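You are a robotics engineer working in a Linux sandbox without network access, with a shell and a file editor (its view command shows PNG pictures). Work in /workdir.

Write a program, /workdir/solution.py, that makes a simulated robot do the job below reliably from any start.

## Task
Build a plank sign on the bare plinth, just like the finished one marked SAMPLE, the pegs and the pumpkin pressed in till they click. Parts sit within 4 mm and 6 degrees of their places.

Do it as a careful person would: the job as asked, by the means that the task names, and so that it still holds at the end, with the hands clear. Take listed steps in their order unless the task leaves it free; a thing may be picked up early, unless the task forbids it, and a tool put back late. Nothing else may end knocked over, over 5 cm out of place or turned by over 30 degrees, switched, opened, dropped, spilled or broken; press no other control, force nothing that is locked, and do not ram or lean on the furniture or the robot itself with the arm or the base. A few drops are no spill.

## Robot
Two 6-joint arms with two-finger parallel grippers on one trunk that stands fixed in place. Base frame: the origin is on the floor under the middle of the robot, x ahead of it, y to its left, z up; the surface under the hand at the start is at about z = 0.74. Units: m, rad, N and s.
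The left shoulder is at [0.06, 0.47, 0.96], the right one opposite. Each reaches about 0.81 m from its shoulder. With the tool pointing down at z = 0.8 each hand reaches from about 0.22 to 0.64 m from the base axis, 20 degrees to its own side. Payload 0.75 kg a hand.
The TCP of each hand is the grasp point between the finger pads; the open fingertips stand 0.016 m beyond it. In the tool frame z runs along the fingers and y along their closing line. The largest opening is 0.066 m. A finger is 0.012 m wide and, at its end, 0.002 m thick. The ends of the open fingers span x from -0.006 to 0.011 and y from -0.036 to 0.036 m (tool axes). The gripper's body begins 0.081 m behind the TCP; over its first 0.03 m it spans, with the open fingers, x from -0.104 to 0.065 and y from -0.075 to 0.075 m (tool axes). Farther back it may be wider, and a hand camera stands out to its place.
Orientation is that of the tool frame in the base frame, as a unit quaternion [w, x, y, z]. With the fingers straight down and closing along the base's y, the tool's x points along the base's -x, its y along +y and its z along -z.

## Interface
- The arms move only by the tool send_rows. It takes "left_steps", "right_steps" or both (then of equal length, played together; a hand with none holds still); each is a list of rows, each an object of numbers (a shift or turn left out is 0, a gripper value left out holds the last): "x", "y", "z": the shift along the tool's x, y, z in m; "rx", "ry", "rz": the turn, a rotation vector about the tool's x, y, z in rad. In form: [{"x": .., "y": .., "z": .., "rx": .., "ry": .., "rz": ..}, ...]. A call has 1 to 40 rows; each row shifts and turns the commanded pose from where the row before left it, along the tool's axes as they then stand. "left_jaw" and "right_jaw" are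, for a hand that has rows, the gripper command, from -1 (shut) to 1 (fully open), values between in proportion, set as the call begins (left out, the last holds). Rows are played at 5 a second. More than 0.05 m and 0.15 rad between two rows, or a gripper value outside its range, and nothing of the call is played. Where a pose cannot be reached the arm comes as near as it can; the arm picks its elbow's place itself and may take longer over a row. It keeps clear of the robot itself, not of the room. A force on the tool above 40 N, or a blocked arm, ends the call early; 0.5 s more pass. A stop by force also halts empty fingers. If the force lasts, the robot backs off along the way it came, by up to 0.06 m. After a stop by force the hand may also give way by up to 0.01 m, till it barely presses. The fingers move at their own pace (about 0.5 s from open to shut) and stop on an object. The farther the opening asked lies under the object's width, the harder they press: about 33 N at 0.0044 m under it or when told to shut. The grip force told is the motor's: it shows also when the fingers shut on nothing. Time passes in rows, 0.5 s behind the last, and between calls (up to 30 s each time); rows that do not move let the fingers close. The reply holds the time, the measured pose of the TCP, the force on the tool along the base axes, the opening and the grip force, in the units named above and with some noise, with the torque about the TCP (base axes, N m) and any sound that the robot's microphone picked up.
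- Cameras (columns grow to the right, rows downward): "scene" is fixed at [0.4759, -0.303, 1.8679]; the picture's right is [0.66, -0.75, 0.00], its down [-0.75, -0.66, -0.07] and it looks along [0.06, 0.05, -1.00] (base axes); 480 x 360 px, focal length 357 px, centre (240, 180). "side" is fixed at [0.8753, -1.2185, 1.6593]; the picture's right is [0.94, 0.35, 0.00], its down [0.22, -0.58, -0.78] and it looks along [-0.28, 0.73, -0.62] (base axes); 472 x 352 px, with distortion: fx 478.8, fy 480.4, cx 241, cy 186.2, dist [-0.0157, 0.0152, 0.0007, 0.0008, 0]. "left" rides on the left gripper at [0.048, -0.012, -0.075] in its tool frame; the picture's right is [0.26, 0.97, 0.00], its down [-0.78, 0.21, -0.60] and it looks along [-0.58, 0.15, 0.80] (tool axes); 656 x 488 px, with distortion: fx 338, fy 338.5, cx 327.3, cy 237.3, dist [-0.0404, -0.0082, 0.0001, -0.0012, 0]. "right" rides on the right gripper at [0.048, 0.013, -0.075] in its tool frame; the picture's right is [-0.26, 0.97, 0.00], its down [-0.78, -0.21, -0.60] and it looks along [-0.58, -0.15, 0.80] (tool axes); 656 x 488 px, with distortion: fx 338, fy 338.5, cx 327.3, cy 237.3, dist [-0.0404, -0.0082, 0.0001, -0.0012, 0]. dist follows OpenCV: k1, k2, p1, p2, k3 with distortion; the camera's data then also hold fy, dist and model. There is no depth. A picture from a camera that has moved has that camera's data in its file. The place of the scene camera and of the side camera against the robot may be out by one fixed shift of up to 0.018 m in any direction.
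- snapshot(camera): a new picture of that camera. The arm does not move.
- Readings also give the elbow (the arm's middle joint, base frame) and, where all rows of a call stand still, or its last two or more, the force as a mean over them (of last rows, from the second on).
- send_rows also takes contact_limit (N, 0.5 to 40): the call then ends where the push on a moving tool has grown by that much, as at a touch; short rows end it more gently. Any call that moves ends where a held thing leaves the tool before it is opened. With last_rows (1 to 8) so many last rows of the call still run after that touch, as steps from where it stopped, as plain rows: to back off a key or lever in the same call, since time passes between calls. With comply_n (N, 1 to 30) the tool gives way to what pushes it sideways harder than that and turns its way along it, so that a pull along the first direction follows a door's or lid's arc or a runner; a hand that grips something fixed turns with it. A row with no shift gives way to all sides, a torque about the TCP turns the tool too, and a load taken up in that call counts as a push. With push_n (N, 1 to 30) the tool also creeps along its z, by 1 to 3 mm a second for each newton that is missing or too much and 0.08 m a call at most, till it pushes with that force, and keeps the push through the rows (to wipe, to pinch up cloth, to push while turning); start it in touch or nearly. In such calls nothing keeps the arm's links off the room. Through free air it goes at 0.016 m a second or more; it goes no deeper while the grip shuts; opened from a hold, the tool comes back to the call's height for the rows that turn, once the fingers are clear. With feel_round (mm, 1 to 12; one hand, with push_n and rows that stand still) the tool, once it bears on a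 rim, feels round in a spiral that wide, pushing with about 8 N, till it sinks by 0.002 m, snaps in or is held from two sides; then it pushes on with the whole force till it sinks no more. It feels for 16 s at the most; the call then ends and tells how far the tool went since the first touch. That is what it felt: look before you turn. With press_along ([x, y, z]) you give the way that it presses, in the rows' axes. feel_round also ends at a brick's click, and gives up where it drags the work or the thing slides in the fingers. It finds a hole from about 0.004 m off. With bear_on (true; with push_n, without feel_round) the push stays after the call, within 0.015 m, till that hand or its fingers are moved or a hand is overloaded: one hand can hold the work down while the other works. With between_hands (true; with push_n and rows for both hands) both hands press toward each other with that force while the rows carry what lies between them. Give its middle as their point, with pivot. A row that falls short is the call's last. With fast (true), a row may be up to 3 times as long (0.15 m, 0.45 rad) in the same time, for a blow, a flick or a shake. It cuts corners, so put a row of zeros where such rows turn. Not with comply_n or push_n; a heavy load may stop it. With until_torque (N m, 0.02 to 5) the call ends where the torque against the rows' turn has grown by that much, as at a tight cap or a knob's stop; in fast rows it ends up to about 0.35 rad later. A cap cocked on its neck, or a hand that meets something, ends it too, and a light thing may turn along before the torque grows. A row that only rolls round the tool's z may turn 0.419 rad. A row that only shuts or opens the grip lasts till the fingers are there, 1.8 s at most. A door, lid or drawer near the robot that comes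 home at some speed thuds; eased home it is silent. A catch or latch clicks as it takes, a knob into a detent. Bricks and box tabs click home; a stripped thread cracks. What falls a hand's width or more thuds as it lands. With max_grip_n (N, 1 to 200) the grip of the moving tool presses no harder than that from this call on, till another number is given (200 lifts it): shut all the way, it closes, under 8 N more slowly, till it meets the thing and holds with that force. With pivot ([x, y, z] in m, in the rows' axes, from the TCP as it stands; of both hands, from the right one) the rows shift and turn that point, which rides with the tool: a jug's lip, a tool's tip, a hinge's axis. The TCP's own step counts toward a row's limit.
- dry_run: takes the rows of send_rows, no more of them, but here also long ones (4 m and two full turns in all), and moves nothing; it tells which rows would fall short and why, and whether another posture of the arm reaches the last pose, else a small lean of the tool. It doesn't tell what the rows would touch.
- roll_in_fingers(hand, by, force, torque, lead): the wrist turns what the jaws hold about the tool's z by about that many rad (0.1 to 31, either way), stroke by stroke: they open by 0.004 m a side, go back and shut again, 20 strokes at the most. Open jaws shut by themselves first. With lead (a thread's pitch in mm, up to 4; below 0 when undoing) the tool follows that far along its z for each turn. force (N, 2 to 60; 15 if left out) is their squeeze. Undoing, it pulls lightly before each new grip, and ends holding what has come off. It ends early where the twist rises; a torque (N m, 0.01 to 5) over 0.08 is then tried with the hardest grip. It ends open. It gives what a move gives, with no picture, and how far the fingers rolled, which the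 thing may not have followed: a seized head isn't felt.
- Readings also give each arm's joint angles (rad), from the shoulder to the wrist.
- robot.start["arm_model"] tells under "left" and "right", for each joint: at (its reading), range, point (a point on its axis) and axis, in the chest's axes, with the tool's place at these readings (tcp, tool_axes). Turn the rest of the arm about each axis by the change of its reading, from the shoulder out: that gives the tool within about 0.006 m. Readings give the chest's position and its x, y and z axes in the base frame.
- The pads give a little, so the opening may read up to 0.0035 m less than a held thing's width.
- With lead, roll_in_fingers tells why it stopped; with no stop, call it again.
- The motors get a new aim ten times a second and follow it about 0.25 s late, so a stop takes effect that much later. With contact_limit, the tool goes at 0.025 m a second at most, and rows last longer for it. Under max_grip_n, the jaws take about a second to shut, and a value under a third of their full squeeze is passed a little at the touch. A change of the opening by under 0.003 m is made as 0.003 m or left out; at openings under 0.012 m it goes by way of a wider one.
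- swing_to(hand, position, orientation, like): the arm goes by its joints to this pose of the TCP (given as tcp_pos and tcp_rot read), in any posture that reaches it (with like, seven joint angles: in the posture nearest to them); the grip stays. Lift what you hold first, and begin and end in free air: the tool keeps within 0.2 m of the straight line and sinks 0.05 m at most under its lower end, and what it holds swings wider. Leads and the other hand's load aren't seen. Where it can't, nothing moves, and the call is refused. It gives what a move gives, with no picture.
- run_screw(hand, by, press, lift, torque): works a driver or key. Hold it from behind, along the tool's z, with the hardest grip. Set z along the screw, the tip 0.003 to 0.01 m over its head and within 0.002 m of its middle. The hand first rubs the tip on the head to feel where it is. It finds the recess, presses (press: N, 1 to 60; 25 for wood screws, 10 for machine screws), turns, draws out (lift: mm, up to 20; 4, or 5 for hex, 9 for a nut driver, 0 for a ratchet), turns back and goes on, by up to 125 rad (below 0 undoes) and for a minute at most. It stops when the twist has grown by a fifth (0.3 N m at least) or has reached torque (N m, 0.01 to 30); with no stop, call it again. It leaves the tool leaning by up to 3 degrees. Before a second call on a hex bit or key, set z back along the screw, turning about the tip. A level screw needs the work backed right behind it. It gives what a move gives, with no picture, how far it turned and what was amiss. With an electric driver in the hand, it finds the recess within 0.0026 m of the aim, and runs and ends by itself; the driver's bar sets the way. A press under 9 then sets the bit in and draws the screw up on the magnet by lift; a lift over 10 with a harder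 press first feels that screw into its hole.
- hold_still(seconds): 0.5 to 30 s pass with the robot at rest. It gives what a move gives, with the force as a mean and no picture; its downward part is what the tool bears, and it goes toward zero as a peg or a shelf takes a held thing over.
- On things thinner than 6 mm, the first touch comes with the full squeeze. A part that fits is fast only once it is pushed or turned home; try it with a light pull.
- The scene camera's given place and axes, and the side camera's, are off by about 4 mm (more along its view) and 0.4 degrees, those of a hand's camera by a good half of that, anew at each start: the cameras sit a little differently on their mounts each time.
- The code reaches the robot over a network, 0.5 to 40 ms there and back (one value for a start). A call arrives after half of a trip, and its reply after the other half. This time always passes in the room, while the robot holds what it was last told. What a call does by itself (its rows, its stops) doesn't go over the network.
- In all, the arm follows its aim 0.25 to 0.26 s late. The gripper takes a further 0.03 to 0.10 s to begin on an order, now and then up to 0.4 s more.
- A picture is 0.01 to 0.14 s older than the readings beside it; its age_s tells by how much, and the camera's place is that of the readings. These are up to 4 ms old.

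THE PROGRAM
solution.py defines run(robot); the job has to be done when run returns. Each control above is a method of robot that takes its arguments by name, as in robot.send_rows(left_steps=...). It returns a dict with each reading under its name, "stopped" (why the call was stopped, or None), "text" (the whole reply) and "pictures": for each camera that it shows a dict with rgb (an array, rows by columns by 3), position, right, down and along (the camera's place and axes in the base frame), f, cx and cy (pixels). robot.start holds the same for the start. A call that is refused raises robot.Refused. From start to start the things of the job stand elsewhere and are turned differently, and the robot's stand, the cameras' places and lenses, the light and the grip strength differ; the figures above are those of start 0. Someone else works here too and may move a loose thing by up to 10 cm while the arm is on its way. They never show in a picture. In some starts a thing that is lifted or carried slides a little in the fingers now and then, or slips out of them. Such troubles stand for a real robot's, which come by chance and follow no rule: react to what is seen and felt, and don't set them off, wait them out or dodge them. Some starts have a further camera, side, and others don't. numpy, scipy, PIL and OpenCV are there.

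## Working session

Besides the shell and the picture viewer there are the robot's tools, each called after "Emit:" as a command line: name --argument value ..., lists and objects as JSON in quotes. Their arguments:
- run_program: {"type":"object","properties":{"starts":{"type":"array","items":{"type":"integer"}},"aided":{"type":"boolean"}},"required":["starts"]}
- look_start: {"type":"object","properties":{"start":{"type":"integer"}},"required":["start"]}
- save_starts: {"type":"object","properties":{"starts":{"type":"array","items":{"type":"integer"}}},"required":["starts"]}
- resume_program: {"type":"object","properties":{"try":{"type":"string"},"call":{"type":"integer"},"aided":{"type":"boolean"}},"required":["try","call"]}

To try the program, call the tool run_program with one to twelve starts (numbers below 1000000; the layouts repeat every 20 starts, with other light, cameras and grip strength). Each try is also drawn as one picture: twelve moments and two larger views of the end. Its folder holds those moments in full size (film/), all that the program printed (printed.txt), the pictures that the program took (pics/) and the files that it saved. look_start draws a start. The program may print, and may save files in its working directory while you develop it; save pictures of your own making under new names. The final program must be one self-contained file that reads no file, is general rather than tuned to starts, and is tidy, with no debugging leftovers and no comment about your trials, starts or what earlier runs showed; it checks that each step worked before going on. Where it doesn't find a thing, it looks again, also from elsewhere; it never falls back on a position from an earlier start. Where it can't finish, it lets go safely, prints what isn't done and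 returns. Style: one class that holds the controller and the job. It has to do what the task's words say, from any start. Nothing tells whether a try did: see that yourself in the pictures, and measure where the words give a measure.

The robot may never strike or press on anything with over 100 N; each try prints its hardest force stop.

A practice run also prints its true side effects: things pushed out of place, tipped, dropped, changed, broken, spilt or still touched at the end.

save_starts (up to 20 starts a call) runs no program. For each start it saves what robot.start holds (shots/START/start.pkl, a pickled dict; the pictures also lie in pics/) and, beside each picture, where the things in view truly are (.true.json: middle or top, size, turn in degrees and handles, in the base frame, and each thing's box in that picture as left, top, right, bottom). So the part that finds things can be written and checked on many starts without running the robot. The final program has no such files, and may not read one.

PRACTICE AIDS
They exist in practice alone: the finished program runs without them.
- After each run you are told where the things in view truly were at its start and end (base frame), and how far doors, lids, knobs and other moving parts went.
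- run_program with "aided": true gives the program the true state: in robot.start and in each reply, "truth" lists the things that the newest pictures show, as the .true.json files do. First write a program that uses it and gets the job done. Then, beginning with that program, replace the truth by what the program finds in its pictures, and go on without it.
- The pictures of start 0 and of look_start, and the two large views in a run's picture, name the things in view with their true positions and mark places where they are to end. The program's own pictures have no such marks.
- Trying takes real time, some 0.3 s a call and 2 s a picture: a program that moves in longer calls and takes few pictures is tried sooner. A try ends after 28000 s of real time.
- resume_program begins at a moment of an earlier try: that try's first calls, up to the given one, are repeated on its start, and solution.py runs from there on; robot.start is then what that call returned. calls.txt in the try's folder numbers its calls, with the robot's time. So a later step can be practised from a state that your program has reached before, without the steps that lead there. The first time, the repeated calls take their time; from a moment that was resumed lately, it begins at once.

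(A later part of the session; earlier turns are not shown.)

```bash
cd /workdir && ls -la . src dev && wc -l src/*.py
```

```text
.:
total 44
drwxr-xr-x  8 agent agent 4096 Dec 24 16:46 .
drwxr-xr-x 22 root  root  4096 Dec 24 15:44 ..
drwxr-xr-x  2 agent agent 4096 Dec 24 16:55 dev
drwxr-xr-x  2 agent agent 4096 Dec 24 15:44 pics
drwxr-xr-x 19 agent agent 4096 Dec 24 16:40 runs
drwxr-xr-x 22 agent agent 4096 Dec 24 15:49 shots
-rw-r--r--  1 agent agent 4974 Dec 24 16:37 solution.py
drwxr-xr-x  2 agent agent 4096 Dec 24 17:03 src
drwxr-xr-x  3 agent agent 4096 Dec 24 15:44 start0

dev:
total 371984
drwxr-xr-x 2 agent agent     4096 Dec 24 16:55 .
drwxr-xr-x 8 agent agent     4096 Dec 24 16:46 ..
-rw-r--r-- 1 agent agent   756317 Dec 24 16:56 a.png
-rw-r--r-- 1 agent agent     1045 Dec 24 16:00 an1.py
-rw-r--r-- 1 agent agent      869 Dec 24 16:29 an2.py
-rw-r--r-- 1 agent agent  1333845 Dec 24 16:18 b.png
-rw-r--r-- 1 agent agent     1888 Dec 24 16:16 ba.py
-rw-r--r-- 1 agent agent 25091436 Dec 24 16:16 ba_004_start0.pkl
-rw-r--r-- 1 agent agent 81283657 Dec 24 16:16 ba_006_start7.pkl
-rw-r--r-- 1 agent agent 81075412 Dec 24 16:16 ba_006_start8.pkl
-rw-r--r-- 1 agent agent  3702545 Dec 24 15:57 c.png
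-rw-r--r-- 1 agent agent     2248 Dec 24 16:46 col.py
-rw-r--r-- 1 agent agent     1963 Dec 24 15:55 e1.py
-rw-r--r-- 1 agent agent     1900 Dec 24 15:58 e2.py
-rw-r--r-- 1 agent agent     1985 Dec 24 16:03 e3.py
-rw-r--r-- 1 agent agent     1545 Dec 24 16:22 e4.py
-rw-r--r-- 1 agent agent      307 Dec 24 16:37 e5.py
-rw-r--r-- 1 agent agent     5497 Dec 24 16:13 fit0.py
-rw-r--r-- 1 agent agent 25089002 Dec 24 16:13 fit_004_start0.pkl
-rw-r--r-- 1 agent agent 81291702 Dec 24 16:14 fit_006_start7.pkl
-rw-r--r-- 1 agent agent 81081651 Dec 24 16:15 fit_006_start8.pkl
-rw-r--r-- 1 agent agent     2777 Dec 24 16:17 kin.py
-rw-r--r-- 1 agent agent     1716 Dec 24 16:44 lag.py
-rw-r--r-- 1 agent agent     1840 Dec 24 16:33 lay.py
-rw-r--r-- 1 agent agent      651 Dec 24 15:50 mont.py
-rw-r--r-- 1 agent agent     1399 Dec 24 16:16 o1.txt
-rw-r--r-- 1 agent agent      701 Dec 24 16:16 o2.txt
-rw-r--r-- 1 agent agent      786 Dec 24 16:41 plat.py
-rw-r--r-- 1 agent agent     2966 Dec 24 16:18 r2.py
-rw-r--r-- 1 agent agent     2173 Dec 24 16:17 rectify.py
-rw-r--r-- 1 agent agent    58742 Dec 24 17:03 sol.py
-rw-r--r-- 1 agent agent      906 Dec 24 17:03 t.py
-rw-r--r-- 1 agent agent     1354 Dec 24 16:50 t1.py
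-rw-r--r-- 1 agent agent      745 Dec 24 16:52 t2.py
-rw-r--r-- 1 agent agent     1705 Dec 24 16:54 t3.py
-rw-r--r-- 1 agent agent     2937 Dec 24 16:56 t4.py
-rw-r--r-- 1 agent agent     4364 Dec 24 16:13 v0.py
-rw-r--r-- 1 agent agent     4667 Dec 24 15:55 x0.py

src:
total 72
drwxr-xr-x 2 agent agent  4096 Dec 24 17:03 .
drwxr-xr-x 8 agent agent  4096 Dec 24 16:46 ..
-rw-r--r-- 1 agent agent  6514 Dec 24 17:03 a_geometry.py
-rw-r--r-- 1 agent agent 11402 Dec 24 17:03 b_shapes.py
-rw-r--r-- 1 agent agent  7793 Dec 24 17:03 c_pictures.py
-rw-r--r-- 1 agent agent  7116 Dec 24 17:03 d_state.py
-rw-r--r-- 1 agent agent 15264 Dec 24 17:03 e_seeing.py
-rw-r--r-- 1 agent agent 10653 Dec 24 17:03 f_moving.py
  185 src/a_geometry.py
  215 src/b_shapes.py
  155 src/c_pictures.py
  145 src/d_state.py
  275 src/e_seeing.py
  199 src/f_moving.py
 1174 total
```

```bash
cd /workdir && cat src/a_geometry.py src/b_shapes.py
```

```text
"""Builds the plank sign on the bare plinth with two soft arms and their cameras.

A Kalman filter holds the poses of all things and the errors of arms and cameras;
every picture updates it by fitting the things' edges. A small planner picks grasps,
viewpoints and paths from that estimate, and each step is checked before the next.
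"""
import itertools
from types import SimpleNamespace as Record

import cv2
import numpy as np
from scipy.optimize import linear_sum_assignment
from scipy.spatial import ConvexHull
from scipy.spatial.transform import Rotation

X, Y, Z = np.eye(3)
HANDS = ("left", "right")
OTHER = {"left": "right", "right": "left"}
TABLE = 0.74
SLACK = np.array([0.0005] * 3 + [0.002] * 3)
NUDGE = np.array([0.01, 0.01, 0, 0, 0, 0.08])
PLAY = np.array([0.002, 0.002, 0.002, 0.02, 0.02, 0.03])
TUMBLE = np.array([0.004, 0.004, 0.005, 0.2, 0.2, 0.2])
GOOD_FIT = 0.7


def among(thing, things):
    return any(thing is other for other in things)


# ---------------------------------------------------------------- rigid motions

def unit(v):
    v = np.asarray(v, float)
    return v / np.maximum(np.linalg.norm(v, axis=-1, keepdims=True), 1e-12)


def wrap(angle):
    return (angle + np.pi) % (2 * np.pi) - np.pi


def pose(axes=None, place=(0, 0, 0)):
    T = np.eye(4)
    T[:3, 3] = place
    if axes is not None:
        T[:3, :3] = axes
    return T


def shift(*place):
    return pose(None, np.ravel(place))


def turn(vector, about=(0, 0, 0)):
    R = cv2.Rodrigues(np.asarray(vector, float))[0]
    return pose(R, about - R @ about)


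def flat(x, y, yaw, z=TABLE):
    return shift(x, y, z) @ turn(yaw * Z)


def yaw_of(T):
    return np.arctan2(T[1, 0], T[0, 0])


def inv(T):
    return pose(T[:3, :3].T, -T[:3, :3].T @ T[:3, 3])


def move(T, points):
    return np.asarray(points) @ T[:3, :3].T + T[:3, 3]


def twist(v):
    return shift(v[:3]) @ turn(v[3:])


def untwist(T):
    return np.r_[T[:3, 3], Rotation.from_matrix(T[:3, :3]).as_rotvec()]


def between(A, B, part):
    return A @ twist(untwist(inv(A) @ B) * part)


def swing(a, b):
    """The shortest turn, as a rotation vector, from direction a to direction b."""
    axis = np.cross(a, b)
    return unit(axis) * np.arctan2(np.linalg.norm(axis), a @ b)


def adjoint(T):
    R, (x, y, z) = T[:3, :3], T[:3, 3]
    A = np.zeros((6, 6))
    A[:3, :3] = A[3:, 3:] = R
    A[:3, 3:] = np.array([[0, -z, y], [z, 0, -x], [-y, x, 0]]) @ R
    return A


# ---------------------------------------------------------------- arm kinematics

UPPER_ARM, CRANK, FOREARM, WRIST = np.hypot(0.3, 0.06), np.arctan2(0.06, 0.3), 0.3, 0.1997
FLANGE = turn(np.pi / 2 * Y) @ shift(0, 0, WRIST)
LOWEST = np.array([-2.6, -1.5, 0.42, -2.9, 0.3, -2.95])
HIGHEST = np.array([2.6, 1.15, 2.7, 2.9, 2.0, 2.95])


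def links(q):
    """The frames behind each joint, and the tool's, from the shoulder."""
    waist = turn(q[0] * Z)
    upper = waist @ turn((q[1] + CRANK) * Y)
    fore = upper @ shift(0, 0, UPPER_ARM) @ turn((q[2] - CRANK - np.pi / 2) * Y)
    roll = fore @ shift(FOREARM, 0, 0) @ turn(q[3] * X)
    pitch = roll @ turn(q[4] * Y)
    spin = pitch @ turn(q[5] * X)
    return np.array([waist, upper, fore, roll, pitch, spin, spin @ FLANGE])


def screws(frames):
    """The twist about the origin that each joint makes, one column a joint."""
    axes = frames[np.arange(6), :3, [2, 1, 1, 0, 1, 0]]
    return np.vstack([np.cross(frames[:6, :3, 3], axes).T, axes.T])


def angles(T):
    """Joint angles, elbow up, for tool poses from the shoulder; the arm straight if too far."""
    x, y, z = np.moveaxis(T[..., :3, 3] - T[..., :3, 2] * WRIST, -1, 0)
    cosine = (x * x + y * y + z * z - UPPER_ARM ** 2 - FOREARM ** 2) / (2 * UPPER_ARM * FOREARM)
    bend, waist = np.arccos(np.clip(cosine, -1, 1)), np.arctan2(y, x)
    lean = np.arctan2(np.hypot(x, y), z) - np.arctan2(FOREARM * np.sin(bend), UPPER_ARM + FOREARM * np.cos(bend))
    c, s, up, out = np.cos(waist), np.sin(waist), np.cos(lean + bend), np.sin(lean + bend)
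    fore = np.stack([c * out, s * out, up, -s, c, 0 * c, -c * up, -s * up, out], -1)
    M = fore.reshape(fore.shape[:-1] + (3, 3)) @ T[..., :3, :3]
    return np.stack([waist, lean - CRANK, bend + CRANK, np.arctan2(M[..., 1, 2], -M[..., 2, 2]),
                     np.arccos(np.clip(M[..., 0, 2], -1, 1)), np.arctan2(M[..., 0, 1], -M[..., 0, 0])], -1)


def strain(q):
    """How awkward postures are: infinite beyond the joints' limits, small well within them."""
    room = np.minimum(q - LOWEST, HIGHEST - q)
    return np.where((room > 0).all(-1), np.exp(-np.maximum(room, 0) / 0.17) @ (1, 1, 2, 1, 1, 1), np.inf)


def friction(q):
    """How far a joint's aim has to lead it: row 0 going backward, row 1 going forward."""
    elbow = UPPER_ARM * np.sin(q[1] + CRANK)
    load = 22 * elbow + 4.1 * np.sin(q[1] + q[2])
    return np.array([[-2, -8 - 3 * load, -8, -4, -5, -4], [2, 22 - 2 * load, 8, 4, 5, 4]]) / 1000


def pointing(place, heading, tilt=0.0, roll=0.0):
    """A tool pose with the fingers down, then tilted toward the heading, then rolled."""
    return shift(place) @ turn(heading * Z) @ turn((np.pi - tilt) * Y) @ turn(roll * Z)


def spaced(path, pace):
    """The postures after the first, filled in so that each is one row from the one before."""
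    found = []
    for a, b in zip(path, path[1:]):
        count = 1
        while True:
            steps = [a + (b - a) * k / count for k in range(count + 1)]
            tools = np.array([links(q)[6] for q in steps])
            shifts = np.linalg.norm(np.diff(tools[:, :3, 3], axis=0), axis=1)
            turns = np.linalg.norm(np.diff(tools[:, :3, :3], axis=0), axis=(1, 2)) / np.sqrt(2)
            excess = max(shifts.max() / 0.04, turns.max() / 0.12, np.abs(b - a).max() / count / 0.15) / pace
            if excess <= 1:
                break
            count = max(count + 1, int(count * excess))
        found += steps[1:]
    return found


def fewest_joints(J, error):
    """A joint step that mends a small pose error; each joint used adds some scatter of its own."""
    weight, best = np.array([1, 1, 0.6, 0.06, 0.06, 0.06]), (np.inf, None)
    for used in itertools.product((0, 1), repeat=6):
        A = J * weight[:, None] * used
        step = np.linalg.solve(A.T @ A + 1e-5 * np.eye(6), A.T @ (weight * error))
        cost = np.sum((A @ step - weight * error) ** 2) + 0.0015 ** 2 * np.sum(A ** 2) + 0.002 * step @ step
        if any(used) and cost < best[0]:
            best = cost, step
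    return best[1]


# ---------------------------------------------------------------- shapes

FACES = 14


def solid(points, colour=None):
    """A convex body: its corners and its planes, padded to a fixed count."""
    points = np.asarray(points, float)
    planes = np.unique(np.round(ConvexHull(points).equations, 6) + 0.0, axis=0)
    planes = np.vstack([planes, np.tile([0, 0, 0, -9.0], (FACES - len(planes), 1))])
    return Record(points=points, planes=planes, colour=colour)


def box(xs, ys, zs, colour=None):
    return solid(list(itertools.product(xs, ys, zs)), colour)


def block(half_x, half_y, low, high, colour=None, x=0, y=0):
    return box((x - half_x, x + half_x), (y - half_y, y + half_y), (low, high), colour)


def drum(radius, low, high, colour):
    return solid([(x, y, z) for x, y in circle(radius * 0.92, 0, 0, 8) for z in (low, high)], colour)


def oblong(half_x, half_y, x=0, y=0):
    return [(x + i * half_x, y + j * half_y) for i, j in ((-1, -1), (1, -1), (1, 1), (-1, 1))]


def circle(radius, x, y, sides=10):
    radius /= np.cos(np.pi / sides)
    steps = np.arange(sides) * 2 * np.pi / sides
    return list(zip(x + radius * np.cos(steps), y + radius * np.sin(steps)))


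def rim(outline, z, facing=Z):
    """Edges, as (start, end, normal, normal), round an opening in a level face."""
    return [((*a, z), (*b, z), facing, facing) for a, b in zip(outline, outline[1:] + outline[:1])]


def prism(outline, low, high):
    pairs = list(zip(outline, outline[1:] + outline[:1]))
    sides = [unit([b[1] - a[1], a[0] - b[0], 0]) for a, b in pairs]
    edges = []
    for i, (a, b) in enumerate(pairs):
        edges += [((*a, high), (*b, high), Z, sides[i]), ((*a, low), (*b, low), -Z, sides[i]),
                  ((*a, low), (*a, high), sides[i - 1], sides[i])]
    return edges


def skin(body, spacing):
    """Points all over a body's surface."""
    found = [body.points]
    for a, b, c in body.points[ConvexHull(body.points).simplices]:
        n = int(max(np.linalg.norm([b - a, c - a, c - b], axis=1)) / spacing * 2) + 1
        i, j = np.triu_indices(n + 1)
        found.append(a + np.outer(i, b - a) / n + np.outer(j - i, c - a) / n)
    found = np.vstack(found)
    first = np.unique(np.round(found / spacing), axis=0, return_index=True)[1]
    return found[np.union1d(first, np.arange(len(body.points)))]


def shape(solids, edges=(), pieces=(), spacing=0.012):
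    """What a thing looks like: its sharp edges, or the round pieces it is made of."""
    beads = []
    for number, (a, b, first, second) in enumerate(np.array(edges, float)):
        count = int(np.linalg.norm(b - a) / 0.0015) + 1
        beads += [(*(a + (b - a) * (k + 0.5) / count), *(b - a) / count, *first, *second, number)
                  for k in range(count)]
    return Record(solids=solids, beads=np.array(beads), pieces=pieces,
                  planes=np.array([body.planes for body in solids]),
                  cloud=np.vstack([skin(body, spacing) for body in solids]))


def knob(radius, half_height, shaft, stem, colour):
    """A pumpkin head on a pointed shaft, about the head's middle."""
    tip = -half_height - shaft
    arc, around = np.linspace(-np.pi / 2, np.pi / 2, 11), np.arange(28) * np.pi / 14
    head = zip(radius * (0.52 + 0.48 * np.cos(arc)), half_height * np.sin(arc))
    pin = zip([0.0011, 0.00265, 0.00265], [tip, tip + 0.007, 0])
    pieces = [np.array([(r * np.cos(a), r * np.sin(a), z) for r, z in line for a in around]) for line in (head, pin)]
    solids = [drum(radius, -half_height, half_height, colour), drum(0.00265, tip, -half_height, "tan"),
              drum(0.002, half_height, half_height + stem, "shade")]
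    made = shape(solids, pieces=pieces)
    made.radius, made.tip, made.half_height = radius, tip, half_height
    return made


PLINTH_TOP, SOCKET_X, SOCKET_Y, SOCKET_HALF = 0.026, 0.1, 0.022, 0.0095
POST_TOP, POST_HALF, TENON, TENON_HALF = 0.181, 0.013, 0.022, 0.009
PLANK_HALF, PLANK_HIGH, PLANKS = 0.095, 0.036, 5
RAIL_HALF, PEG_X, PUMPKIN_AT = 0.008, 0.104, (0.085, -0.026)
RAIL_Z = PLINTH_TOP + POST_TOP + RAIL_HALF
MOUTH = [(0.013, -0.0072), (0.004, -0.0072), (0.004, 0.0072), (0.013, 0.0072)]

PLINTH = shape([block(0.135, 0.05, 0, PLINTH_TOP, "dark")]
               + [block(0.006, 0.006, 0.024, 0.025, "shade", x, SOCKET_Y) for x in (-SOCKET_X, SOCKET_X)],
               prism(oblong(0.135, 0.05), 0, PLINTH_TOP) + rim(circle(0.0032, *PUMPKIN_AT), PLINTH_TOP)
               + [edge for x in (-SOCKET_X, SOCKET_X)
                  for edge in rim(oblong(SOCKET_HALF, SOCKET_HALF, x, SOCKET_Y), PLINTH_TOP)])
POST = shape([block(POST_HALF, POST_HALF, 0, POST_TOP, "dark"),
              block(TENON_HALF, TENON_HALF, -TENON, 0, "tan")],
             prism(oblong(POST_HALF, POST_HALF), 0, POST_TOP)
             + prism(oblong(TENON_HALF, TENON_HALF), -TENON, -0.001)[1::3]
             + prism(oblong(TENON_HALF, TENON_HALF), -TENON, -0.001)[2::3]
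             + rim(MOUTH, POST_TOP)[:3] + rim(circle(0.0032, -0.004, 0), POST_TOP)
             + [((POST_HALF, y, 0), (POST_HALF, y, POST_TOP - 0.007), X, X) for y in (-0.0046, 0.0046)])
PLANK = shape([block(PLANK_HALF, 0.004, 0, PLANK_HIGH)],
              prism(oblong(PLANK_HALF, 0.004), 0, PLANK_HIGH))
RAIL = shape([block(0.125, 0.016, -RAIL_HALF, RAIL_HALF, "dark")],
             prism(oblong(0.125, 0.016), -RAIL_HALF, RAIL_HALF)
             + [edge for x in (-PEG_X, PEG_X) for up in (-1, 1)
                for edge in rim(circle(0.00375, x, 0), up * RAIL_HALF, up * Z)])
PEG = knob(0.0157, 0.0112, 0.034, 0.007, "cream")
PUMPKIN = knob(0.023, 0.0168, 0.0175, 0.011, "orange")
PLANK_RACK = shape([block(0.105, 0.12, 0, 0.013, "tan")], prism(oblong(0.105, 0.12), 0, 0.013))
PLANK_SLOTS = [shift(0, 0.052 * (k - 2), 0.006) for k in range(PLANKS)]
POST_RACK = shape([block(0.1, 0.08, 0, 0.036, "tan")],
                  prism(oblong(0.1, 0.08), 0, 0.036)
                  + [edge for x in (-0.07, 0, 0.07) for edge in rim(circle(0.0035, x, -0.05), 0.036)])
POST_SLOTS = [shift(x, 0.05, 0.036) for x in (-0.045, 0.045)]
SAMPLE = shape([block(0.135, 0.05, 0, PLINTH_TOP, "dark"),
                block(0.125, 0.016, RAIL_Z - RAIL_HALF, RAIL_Z + RAIL_HALF, "dark", y=SOCKET_Y),
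                block(0.088, 0.004, PLINTH_TOP, RAIL_Z, y=SOCKET_Y),
                block(0.019, 0.019, PLINTH_TOP, 0.065, "orange", *PUMPKIN_AT)]
               + [block(POST_HALF, POST_HALF, PLINTH_TOP, RAIL_Z, "dark", x, SOCKET_Y)
                  for x in (-SOCKET_X, SOCKET_X)]
               + [block(0.013, 0.013, RAIL_Z + RAIL_HALF, 0.248, "cream", x, SOCKET_Y) for x in (-PEG_X, PEG_X)],
               prism(oblong(0.135, 0.05), 0, PLINTH_TOP)
               + prism(oblong(0.125, 0.016, y=SOCKET_Y), RAIL_Z - RAIL_HALF, RAIL_Z + RAIL_HALF)
               + [edge for x in (-SOCKET_X, SOCKET_X) for edge in
                  prism(oblong(POST_HALF, POST_HALF, x, SOCKET_Y), PLINTH_TOP, RAIL_Z - RAIL_HALF)[2::3]])



def rests(form):
    """The ways a thing can lie on the table, the usual one first."""
    if form.pieces:
        return [shift(0, 0, form.radius * 0.93) @ turn(-1.47 * Y), shift(0, 0, form.radius * 0.93) @ turn(-Y),
                shift(0, 0, -form.tip)]
    ways = [0 * X]
    if form is POST:
        ways = [untwist(turn(np.pi / 2 * Y) @ turn(k * np.pi / 2 * Z))[3:] for k in range(4)]
    elif form is PLANK or form is RAIL:
        ways = [0 * X, np.pi / 2 * X]
    return [shift(0, 0, -move(turn(way), form.cloud)[:, 2].min()) @ turn(way) for way in ways]


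OPENING = 0.066
FINGER = shape([solid([(x, y, 0.016) for x in (-0.003, 0.0105) for y in (0, 0.0025)]
                      + [(x, y, -0.045) for x in (-0.031, 0.023) for y in (0, 0.026)]),
                box((-0.031, 0.023), (0, 0.032), (-0.08, -0.045))])
PALM = shape([box((-0.037, 0.027), (-0.075, 0.075), (-0.098, -0.076)),
              box((0.03, 0.066), (-0.026, 0.026), (-0.1, -0.073)),
              box((-0.115, -0.037), (-0.027, 0.027), (-0.14, -0.095)),
              box((-0.037, 0.035), (-0.036, 0.036), (-0.225, -0.098))])
LOWER_LINK = shape([box((-FOREARM - 0.03, 0.025), (-0.036, 0.036), (-0.036, 0.036))])
UPPER_LINK = shape([box((-0.07, 0.03), (-0.045, 0.045), (-0.12, UPPER_ARM + 0.03))])
ROOM = shape([box((-0.4, 1.5), (-1.2, 1.2), (0.5, TABLE)), box((-0.4, 0.19), (-0.7, 0.7), (0.7, 0.84))], spacing=1)
MIRROR = np.diag([1.0, -1, 1, 1])


def planes_of(placed):
    """The planes, in the base frame, of shapes given with their poses."""
    return np.vstack([form.planes @ inv(T) for form, T in placed])


def heights(points, planes):
    """How far each point lies over each plane of each body."""
    rows = np.float32(planes.reshape(-1, 4))
    return (np.float32(points) @ rows[:, :3].T + rows[:, 3]).reshape(len(points), -1, FACES)


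def gap(form, T, planes):
    """How near a shape comes to any of the bodies, up to 0.1 m."""
    points = move(T, form.cloud)
    middle = (points.min(0) + points.max(0)) / 2
    near = heights(middle[None], planes)[0].max(1) < np.linalg.norm(np.ptp(points, axis=0)) / 2 + 0.06
    return min(0.1, heights(points, planes[near]).max(2).min()) if near.any() else 0.1


def grasp(point, closing, approach, tilt, depth, width, cost):
    """A tool pose that pinches a point, depth behind the fingertips, tilted about the closing line."""
    axes = turn(tilt * closing)[:3, :3] @ np.c_[np.cross(closing, approach), closing, approach]
    return Record(T=pose(axes, point) @ shift(-0.0035, 0, depth - 0.016), width=width, cost=cost, skew=0.0)


def grasps(form):
    """The ways to take hold of a thing, in its own frame."""
    both, found = (1, -1), []
    if form.pieces:
        for side, tilt, depth in itertools.product(both, np.radians(np.arange(-120, 121, 10)), (0.01, 0.007)):
            depth += 0.4 * (form.radius - PEG.radius)
            cost = 0.9 * abs(tilt) + (0.15 if tilt < 0 else 0) - 40 * depth
            found.append(grasp(0 * Z, side * Y, -Z, tilt, depth, 2 * form.radius, cost))
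    elif form is POST:
        for closing, tilt, height in itertools.product((Y, -Y, X, -X), np.radians(np.arange(-90, 91, 15)), (0.166, 0.12)):
            cost = 0.5 * abs(tilt) + 0.4 * abs(closing[0]) - 3 * height
            found.append(grasp(height * Z, closing, -Z, tilt, 0.014, 2 * POST_HALF, cost))
    elif form is PLANK:
        for side, tilt, x in itertools.product(both, np.radians(np.arange(-30, 31, 10)), (0, -0.015, 0.015)):
            found.append(grasp((x, 0, 0.024), side * Y, -Z, tilt, 0.01, 0.008, abs(tilt) + 10 * abs(x)))
    elif form is RAIL:
        for side, up, tilt, x in itertools.product(both, both, np.radians(np.arange(-45, 46, 15)), (0, -0.03, 0.03)):
            for closing, approach, width in ((Y, Z, 0.032), (Z, Y, 0.016)):
                found.append(grasp((x, 0, 0), side * closing, up * approach, tilt, 0.004 - 0.004 * abs(tilt), width,
                                   0.7 * abs(tilt) + 10 * abs(x)))
    elif form is PLINTH:
        for end, side, tilt in itertools.product(both, both, np.radians(np.arange(-45, 46, 15))):
            for closing, wall in ((end * X, 0.135 - SOCKET_X - SOCKET_HALF), (Y, 0.05 - SOCKET_Y - SOCKET_HALF)):
                point = np.array([end * SOCKET_X, SOCKET_Y, PLINTH_TOP - 0.002]) + closing * (SOCKET_HALF + wall / 2)
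                found.append(grasp(point, side * closing, -Z, tilt, 0.007 - 0.005 * abs(tilt), wall, abs(tilt)))
    return found
```

```bash
cd /workdir && cat src/c_pictures.py src/d_state.py
```

```text
# ---------------------------------------------------------------- pictures

# Tints against the table's, as warmth, lack of green and lightness (see tints).
COLOURS = {"dark": (0.74, 0.02, -0.18), "tan": (0.8, -0.16, -0.03), "cream": (0.3, -0.05, 0.12),
           "shade": (0.55, 0.0, -0.62), "orange": (1.45, 0.06, -0.12), "yellow": (1.3, -0.69, 0.0),
           "green": (0.5, -0.53, -0.1), "red": (1.12, 0.62, -0.17)}


def tints(rgb):
    r, g, b = np.moveaxis(np.log(rgb + 12), -1, 0)
    return np.stack([r - b, r + b - 2 * g, (r + g + b) * 0.35 / 3], -1)


def likeness(tint, colour):
    """How much of this colour, from 0 to 1, is mixed with the table's."""
    colour = np.float32(colour)
    part = tint @ colour / (colour @ colour)
    rest = tint - np.clip(part, 0, 1.25)[..., None] * colour
    return np.clip(part, 0, 1) * np.exp(-(rest ** 2).sum(-1) / (0.02 + 0.05 * (colour @ colour)))


def camera_pose(picture):
    u, _, vt = np.linalg.svd(np.array([picture["right"], picture["down"], picture["along"]]).T)
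    return pose(u @ vt, picture["position"])


def project(lens, points):
    """Pixels of points given in the camera's frame."""
    depth = np.maximum(points[..., 2], 1e-3)
    x, y = points[..., 0] / depth, points[..., 1] / depth
    k1, k2, p1, p2, k3 = lens.get("dist", (0, 0, 0, 0, 0))
    r = np.minimum(x * x + y * y, 2.0)
    gain = 1 + r * (k1 + r * (k2 + r * k3))
    return np.stack([lens["cx"] + lens["f"] * (x * gain + 2 * p1 * x * y + p2 * (r + 2 * x * x)),
                     lens["cy"] + lens.get("fy", lens["f"]) * (y * gain + p1 * (r + 2 * y * y) + 2 * p2 * x * y)], -1)


def in_picture(lens, points):
    pixels, (rows, columns) = project(lens, points), lens["rgb"].shape[:2]
    return (points[..., 2] > 0.02) & (pixels > 4).all(-1) & (pixels < (columns - 5, rows - 5)).all(-1)


def sample(image, pixels):
    grid = pixels.astype(np.float32).reshape(len(pixels), -1, 2)
    parts = [cv2.remap(image, grid[k:k + 30000], None, cv2.INTER_LINEAR, borderMode=cv2.BORDER_REPLICATE)
             for k in range(0, len(grid), 30000)]
    return np.concatenate(parts).reshape(pixels.shape[:-1] + image.shape[2:])


def hidden(eye, points, planes):
    """Whether one of the bodies cuts the line of sight to each point."""
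    planes = planes[(heights(eye[None], planes)[0] > 0).any(1)]
    at_eye, at_point = heights(eye[None], planes), heights(points, planes)
    which, body = np.nonzero(~((at_eye > 0) & (at_point > 0)).any(2))
    a, b = at_eye[0, body], at_point[which, body]
    cut = a / np.where(a == b, 1e-9, a - b)
    crossed = np.where(a > 0, cut, 0).max(1) < np.where(b > 0, cut, 1).min(1)
    return np.bincount(which[crossed], minlength=len(points)) > 0


def grown(planes, margin):
    return planes - (0, 0, 0, margin)


def contour(form, eye):
    """The edges that face an eye: points, steps along them, edge numbers, model error."""
    if not form.pieces:
        beads = form.beads
        sight = unit(eye - beads[:, :3])
        facing = np.maximum((sight * beads[:, 6:9]).sum(1), (sight * beads[:, 9:12]).sum(1))
        beads = beads[facing > 0.03]
        return beads[:, :3], beads[:, 3:6], beads[:, 12].astype(int), np.zeros(len(beads))
    sight, found = turn(swing(unit(-eye), Z))[:3, :3], []

    def flatten(points):
        ahead = (points - eye) @ sight.T
        return np.float32(1000 * ahead[:, :2] / ahead[:, 2:])

    for piece, slop in zip(form.pieces, (0.0008, 0.0001)):
        hull = piece[cv2.convexHull(flatten(piece), returnPoints=False).ravel()]
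        for a, b in zip(hull, np.roll(hull, -1, 0)):
            count = int(np.linalg.norm(b - a) / 0.0007) + 1
            found += [(*(a + (b - a) * (k + 0.5) / count), *(b - a) / count, len(found) if count > 12 else slop > 0.0005, slop)
                      for k in range(count)]
    found, head = np.array(found), cv2.convexHull(flatten(form.pieces[0]))
    covered = np.array([cv2.pointPolygonTest(head, tuple(at), False) > 0 for at in flatten(found[:, :3]).tolist()])
    ahead = (found[:, 2] < -form.half_height) & (eye[2] < -form.half_height)
    found = found[(found[:, 7] > 0.0005) | ~covered | ahead]
    return found[:, :3], found[:, 3:6], found[:, 6].astype(int), found[:, 7]


def edge_maps(rgb):
    """Edge strength across each of eight directions."""
    image = cv2.GaussianBlur(rgb, (0, 0), 1.0)
    level = cv2.GaussianBlur(image.mean(2), (0, 0), 3) + 30
    gx, gy = cv2.Sobel(image, -1, 1, 0) / 8, cv2.Sobel(image, -1, 0, 1) / 8
    xx, xy, yy = (cv2.GaussianBlur((a * b).sum(2), (0, 0), 0.8) / level ** 2
                  for a, b in ((gx, gx), (gx, gy), (gy, gy)))
    angle = np.arange(8, dtype=np.float32)[:, None, None] * np.float32(np.pi / 8)
    across = np.cos(angle) ** 2 * xx + np.sin(2 * angle) * xy + np.sin(angle) ** 2 * yy
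    power = np.sqrt(np.maximum(across, 0)) - 1.5 * np.sqrt(np.maximum(xx + yy - across, 0))
    power = np.maximum(power - 0.01, 0)
    return np.ascontiguousarray(np.moveaxis(power / (power + 0.05), 0, -1))


def find_edges(rgb, pixels, normals, reach):
    """Places and strengths of the edges met along each normal."""
    steps = np.arange(-reach - 1.5, reach + 1.6, 0.5)
    line = pixels[:, None] + steps[None, :, None] * normals[:, None]
    tangents = (normals[:, ::-1] * (1, -1))[:, None]
    cut = sum(sample(rgb, line + k * tangents) for k in (-1.5, -0.5, 0.5, 1.5)) / 4
    slope = np.linalg.norm(cut[:, 4:] - cut[:, :-4] + cut[:, 3:-1] - cut[:, 1:-3], axis=2) / 3
    level = (cut[:, 4:] + cut[:, :-4]).mean(2) / 2 + 30
    a, b, c = slope[:, :-2], slope[:, 1:-1], slope[:, 2:]
    power = np.where((b >= a) & (b > c), b / level[:, 1:-1], 0)
    power[power < np.maximum(0.035, 0.25 * power.max(1, keepdims=True))] = 0
    return steps[3:-3] + np.clip(0.25 * (a - c) / np.minimum(a - 2 * b + c, -1e-6), -0.5, 0.5), power


def climb(score, mean, spread, rng, first=600, rounds=5):
    """Cross-entropy search for the best score; score takes one guess a row."""
    root, best = np.diag(spread), mean
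    for count in [first] + [300] * rounds:
        guesses = np.vstack([best, mean + rng.standard_normal((count, len(mean))) @ root.T])
        marks = score(guesses)
        elite = guesses[np.argsort(-marks)[:24]]
        best, mean = elite[0], elite[:8].mean(0)
        root = np.linalg.cholesky(np.atleast_2d(np.cov(elite.T)) + np.diag(np.square(spread) / 400))
    return best, marks.max()


def probes(parts, rng):
    """Points in and around the coloured bodies of a resting thing: (colour, points, weights)."""
    bodies = [(colour or body.colour, move(T, body.points), move(T, skin(body, 0.004)))
              for form, T, colour in parts for body in form.solids if colour or body.colour]
    found, whole = [], 1 + 0.35 * (len(bodies) - 1)
    for number, (colour, corners, surface) in enumerate(bodies):
        middle, size = corners.mean(0), np.ptp(corners, axis=0)
        inner = surface[rng.integers(len(surface), size=int(10 + 140 * size.max()))] - middle
        inner = middle + inner * np.maximum(1 - 0.006 / size, 0.3)
        weights = np.full(len(inner), (0.35 if number else 1) / whole / len(inner))
        found.append((colour, inner, weights))
        if corners[:, 2].min() > 0.02 or size[2] > 0.06:
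            continue
        hull = corners[ConvexHull(corners[:, :2]).vertices, :2]
        sides = np.roll(hull, -1, 0) - hull
        run = np.r_[0, np.cumsum(np.linalg.norm(sides, axis=1))]
        at = (np.arange(len(inner)) + 0.5) * run[-1] / len(inner)
        k = np.searchsorted(run, at) - 1
        ring = hull[k] + unit(sides[k]) * (at - run[k])[:, None]
        ring += unit(sides[k])[:, ::-1] * (1, -1) * (0.005 + 0.15 * size[2])
        found.append((colour, np.c_[ring, np.full(len(ring), middle[2])], -weights))
    return found


class SignBuilder:
    """The controller and the job."""

    def __init__(self, robot):
        self.robot, self.reading = robot, robot.start
        self.rng = np.random.default_rng(0)
        self.nodes, self.things, self.cov = [], [], np.zeros((0, 0))
        self.lenses = dict(robot.start["pictures"])
        self.scene = self.node(camera_pose(self.lenses["scene"]), [0.011] * 3 + [0.007] * 3)
        self.arms = {}
        for hand in HANDS:
            joints = robot.start["arm_model"][hand]
            shoulder = np.add(joints["point"][1], np.round(robot.start["chest position"], 2))
            camera = inv(self.read_tool(hand)) @ camera_pose(self.lenses[hand])
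            arm = self.arms[hand] = Record(
                shoulder=shift(shoulder), camera=camera, held=None, width=OPENING,
                sense=np.sign(joints["axis"][0][2]), lags=np.zeros((2, 6)), anchored=False,
                base=self.node(shift(shoulder), [0.005] * 6),
                offsets=self.node(np.zeros(6), [0.03, 0.02, 0.02, 0.05, 0.05, 0.05]),
                slack=self.node(np.eye(4), SLACK), mount=self.node(camera, [0.0025] * 3 + [0.004] * 3))
            arm.q = arm.aim = angles(inv(arm.shoulder) @ self.read_tool(hand))
        self.sample, self.plinth = self.thing("sample", SAMPLE), self.thing("plinth", PLINTH)
        self.post_rack, self.plank_rack = self.thing("post rack", POST_RACK), self.thing("plank rack", PLANK_RACK)
        self.rail, self.pumpkin = self.thing("rail", RAIL), self.thing("pumpkin", PUMPKIN)
        self.pegs = [self.thing("peg", PEG) for _ in range(2)]
        self.posts = [self.thing("post", POST) for _ in POST_SLOTS]
        self.planks = [self.thing("plank", PLANK) for _ in PLANK_SLOTS]
        for post, slot in zip(self.posts, POST_SLOTS):
            self.put(post, slot, (0.0005, 0.0005, 0.0001, 0.003, 0.003, 0.03), self.post_rack)
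        for plank, slot in zip(self.planks, PLANK_SLOTS):
            self.put(plank, slot, (0.002, 0.0005, 0.0002, 0.01, 0.001, 0.004), self.plank_rack)

    # ------------------------------------------------------------ the estimate

    def node(self, value, spread):
        """Six more unknowns: a pose, or an arm's joint offsets."""
        size = len(self.cov)
        made = Record(value=value, slot=slice(size, size + 6), parent=None)
        self.cov = np.pad(self.cov, (0, 6))
        self.cov[made.slot, made.slot] = np.diag(np.square(spread))
        self.nodes.append(made)
        return made

    def thing(self, name, form, colour=None):
        made = self.node(np.eye(4), np.zeros(6))
        vars(made).update(name=name, form=form, colour=colour, known=False, fits=None, seated=False)
        self.things.append(made)
        return made

    def put(self, thing, T, spread, parent=None, frame=None):
        """Takes a thing to be at T from now on, riding with a parent thing or hand."""
        thing.parent, thing.known = parent, True
        thing.value = inv(self.locate(parent)[0]) @ T
        self.cov[thing.slot] = self.cov[:, thing.slot] = 0
        self.doubt(thing, spread, shift(T[:3, 3]) if frame is None else frame)

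    def doubt(self, thing, spread, frame):
        """Adds uncertainty to a thing's pose, along and about the axes of a frame."""
        root = adjoint(inv(self.where(thing)) @ frame) * spread
        self.cov[thing.slot, thing.slot] += root @ root.T

    def frames(self, hand, q=None):
        """Where the links and the tool truly are when the joints read q."""
        arm = self.arms[hand]
        frames = arm.base.value @ links((arm.q if q is None else q) + arm.offsets.value)
        frames[6] = frames[6] @ arm.slack.value
        return frames

    def tool(self, hand, q=None):
        return self.frames(hand, q)[6]

    def locate(self, what, q=None):
        """The pose of a thing or hand, and how the unknowns move it."""
        if what is None:
            return np.eye(4), np.zeros((6, len(self.cov)))
        if isinstance(what, str):
            arm, frames, J = self.arms[what], self.frames(what, q), np.zeros((6, len(self.cov)))
            J[:, arm.base.slot], J[:, arm.offsets.slot] = adjoint(arm.base.value), screws(frames)
            J[:, arm.slack.slot] = adjoint(frames[6])
            return frames[6], J
        return self.chain(*self.locate(what.parent), what)

    @staticmethod
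    def chain(T, J, node):
        T = T @ node.value
        J[:, node.slot] = adjoint(T)
        return T, J

    def where(self, thing):
        return self.locate(thing)[0]

    def eye(self, view):
        if view.camera == "scene":
            return self.locate(self.scene)
        return self.chain(*self.locate(view.camera, view.q), self.arms[view.camera].mount)

    def memory(self):
        return [(node.value, node.parent) for node in self.nodes], self.cov.copy()

    def recall(self, memory, change=None):
        """Goes back to a remembered estimate, plus a change of its unknowns."""
        self.cov = memory[1].copy()
        for node, (value, parent) in zip(self.nodes, memory[0]):
            if change is not None:
                step = change[node.slot]
                value = value + step if value.ndim == 1 else value @ twist(step)
            node.value, node.parent = value, parent

    def read_tool(self, hand):
        w, x, y, z = self.reading[hand + "_tcp_rot"]
        return pose(Rotation.from_quat([x, y, z, w]).as_matrix(), self.reading[hand + "_tcp_pos"])

    def note(self, hand, T):
        """Takes in a tool reading; what was learned of the arm's slack fades as it moves."""
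        arm = self.arms[hand]
        q = angles(inv(arm.shoulder) @ T)
        keep, slot = np.exp(-np.linalg.norm(q - arm.q) / 0.5), arm.slack.slot
        arm.q, arm.slack.value = q, twist(untwist(arm.slack.value) * keep)
        self.cov[slot] *= keep
        self.cov[:, slot] *= keep
        self.cov[slot, slot] += np.diag(np.square(SLACK)) * (1 - keep ** 2)

    def limbs(self, hand, q=None, width=None):
        """An arm's bodies, fingers first, as (shape, pose)."""
        frames = self.frames(hand, q)
        finger = shift(0, (self.arms[hand].width if width is None else width) / 2, 0)
        return [(FINGER, frames[6] @ finger), (FINGER, frames[6] @ MIRROR @ finger), (PALM, frames[6]),
                (LOWER_LINK, frames[3]), (UPPER_LINK, frames[1])]

    def present(self, but=()):
        return [thing for thing in self.things
                if thing.known and getattr(thing.parent, "known", True) and not among(thing, but)]

    def placed(self, things):
        return [(thing.form, self.where(thing)) for thing in things]

    def blinds(self, view):
        """The planes of all that can hide something from a view."""
        limbs = [limb for hand in HANDS
                 for limb in (self.limbs(hand, view.q, view.width) if hand == view.camera else self.limbs(hand))]
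        things = [grown(planes_of([(form, T)]), -0.3 * form.radius if form.pieces else -0.0003)
                  for form, T in self.placed(self.present())]
        return np.vstack(things + [grown(planes_of(limbs), 0.0015), ROOM.planes[1:]])
```

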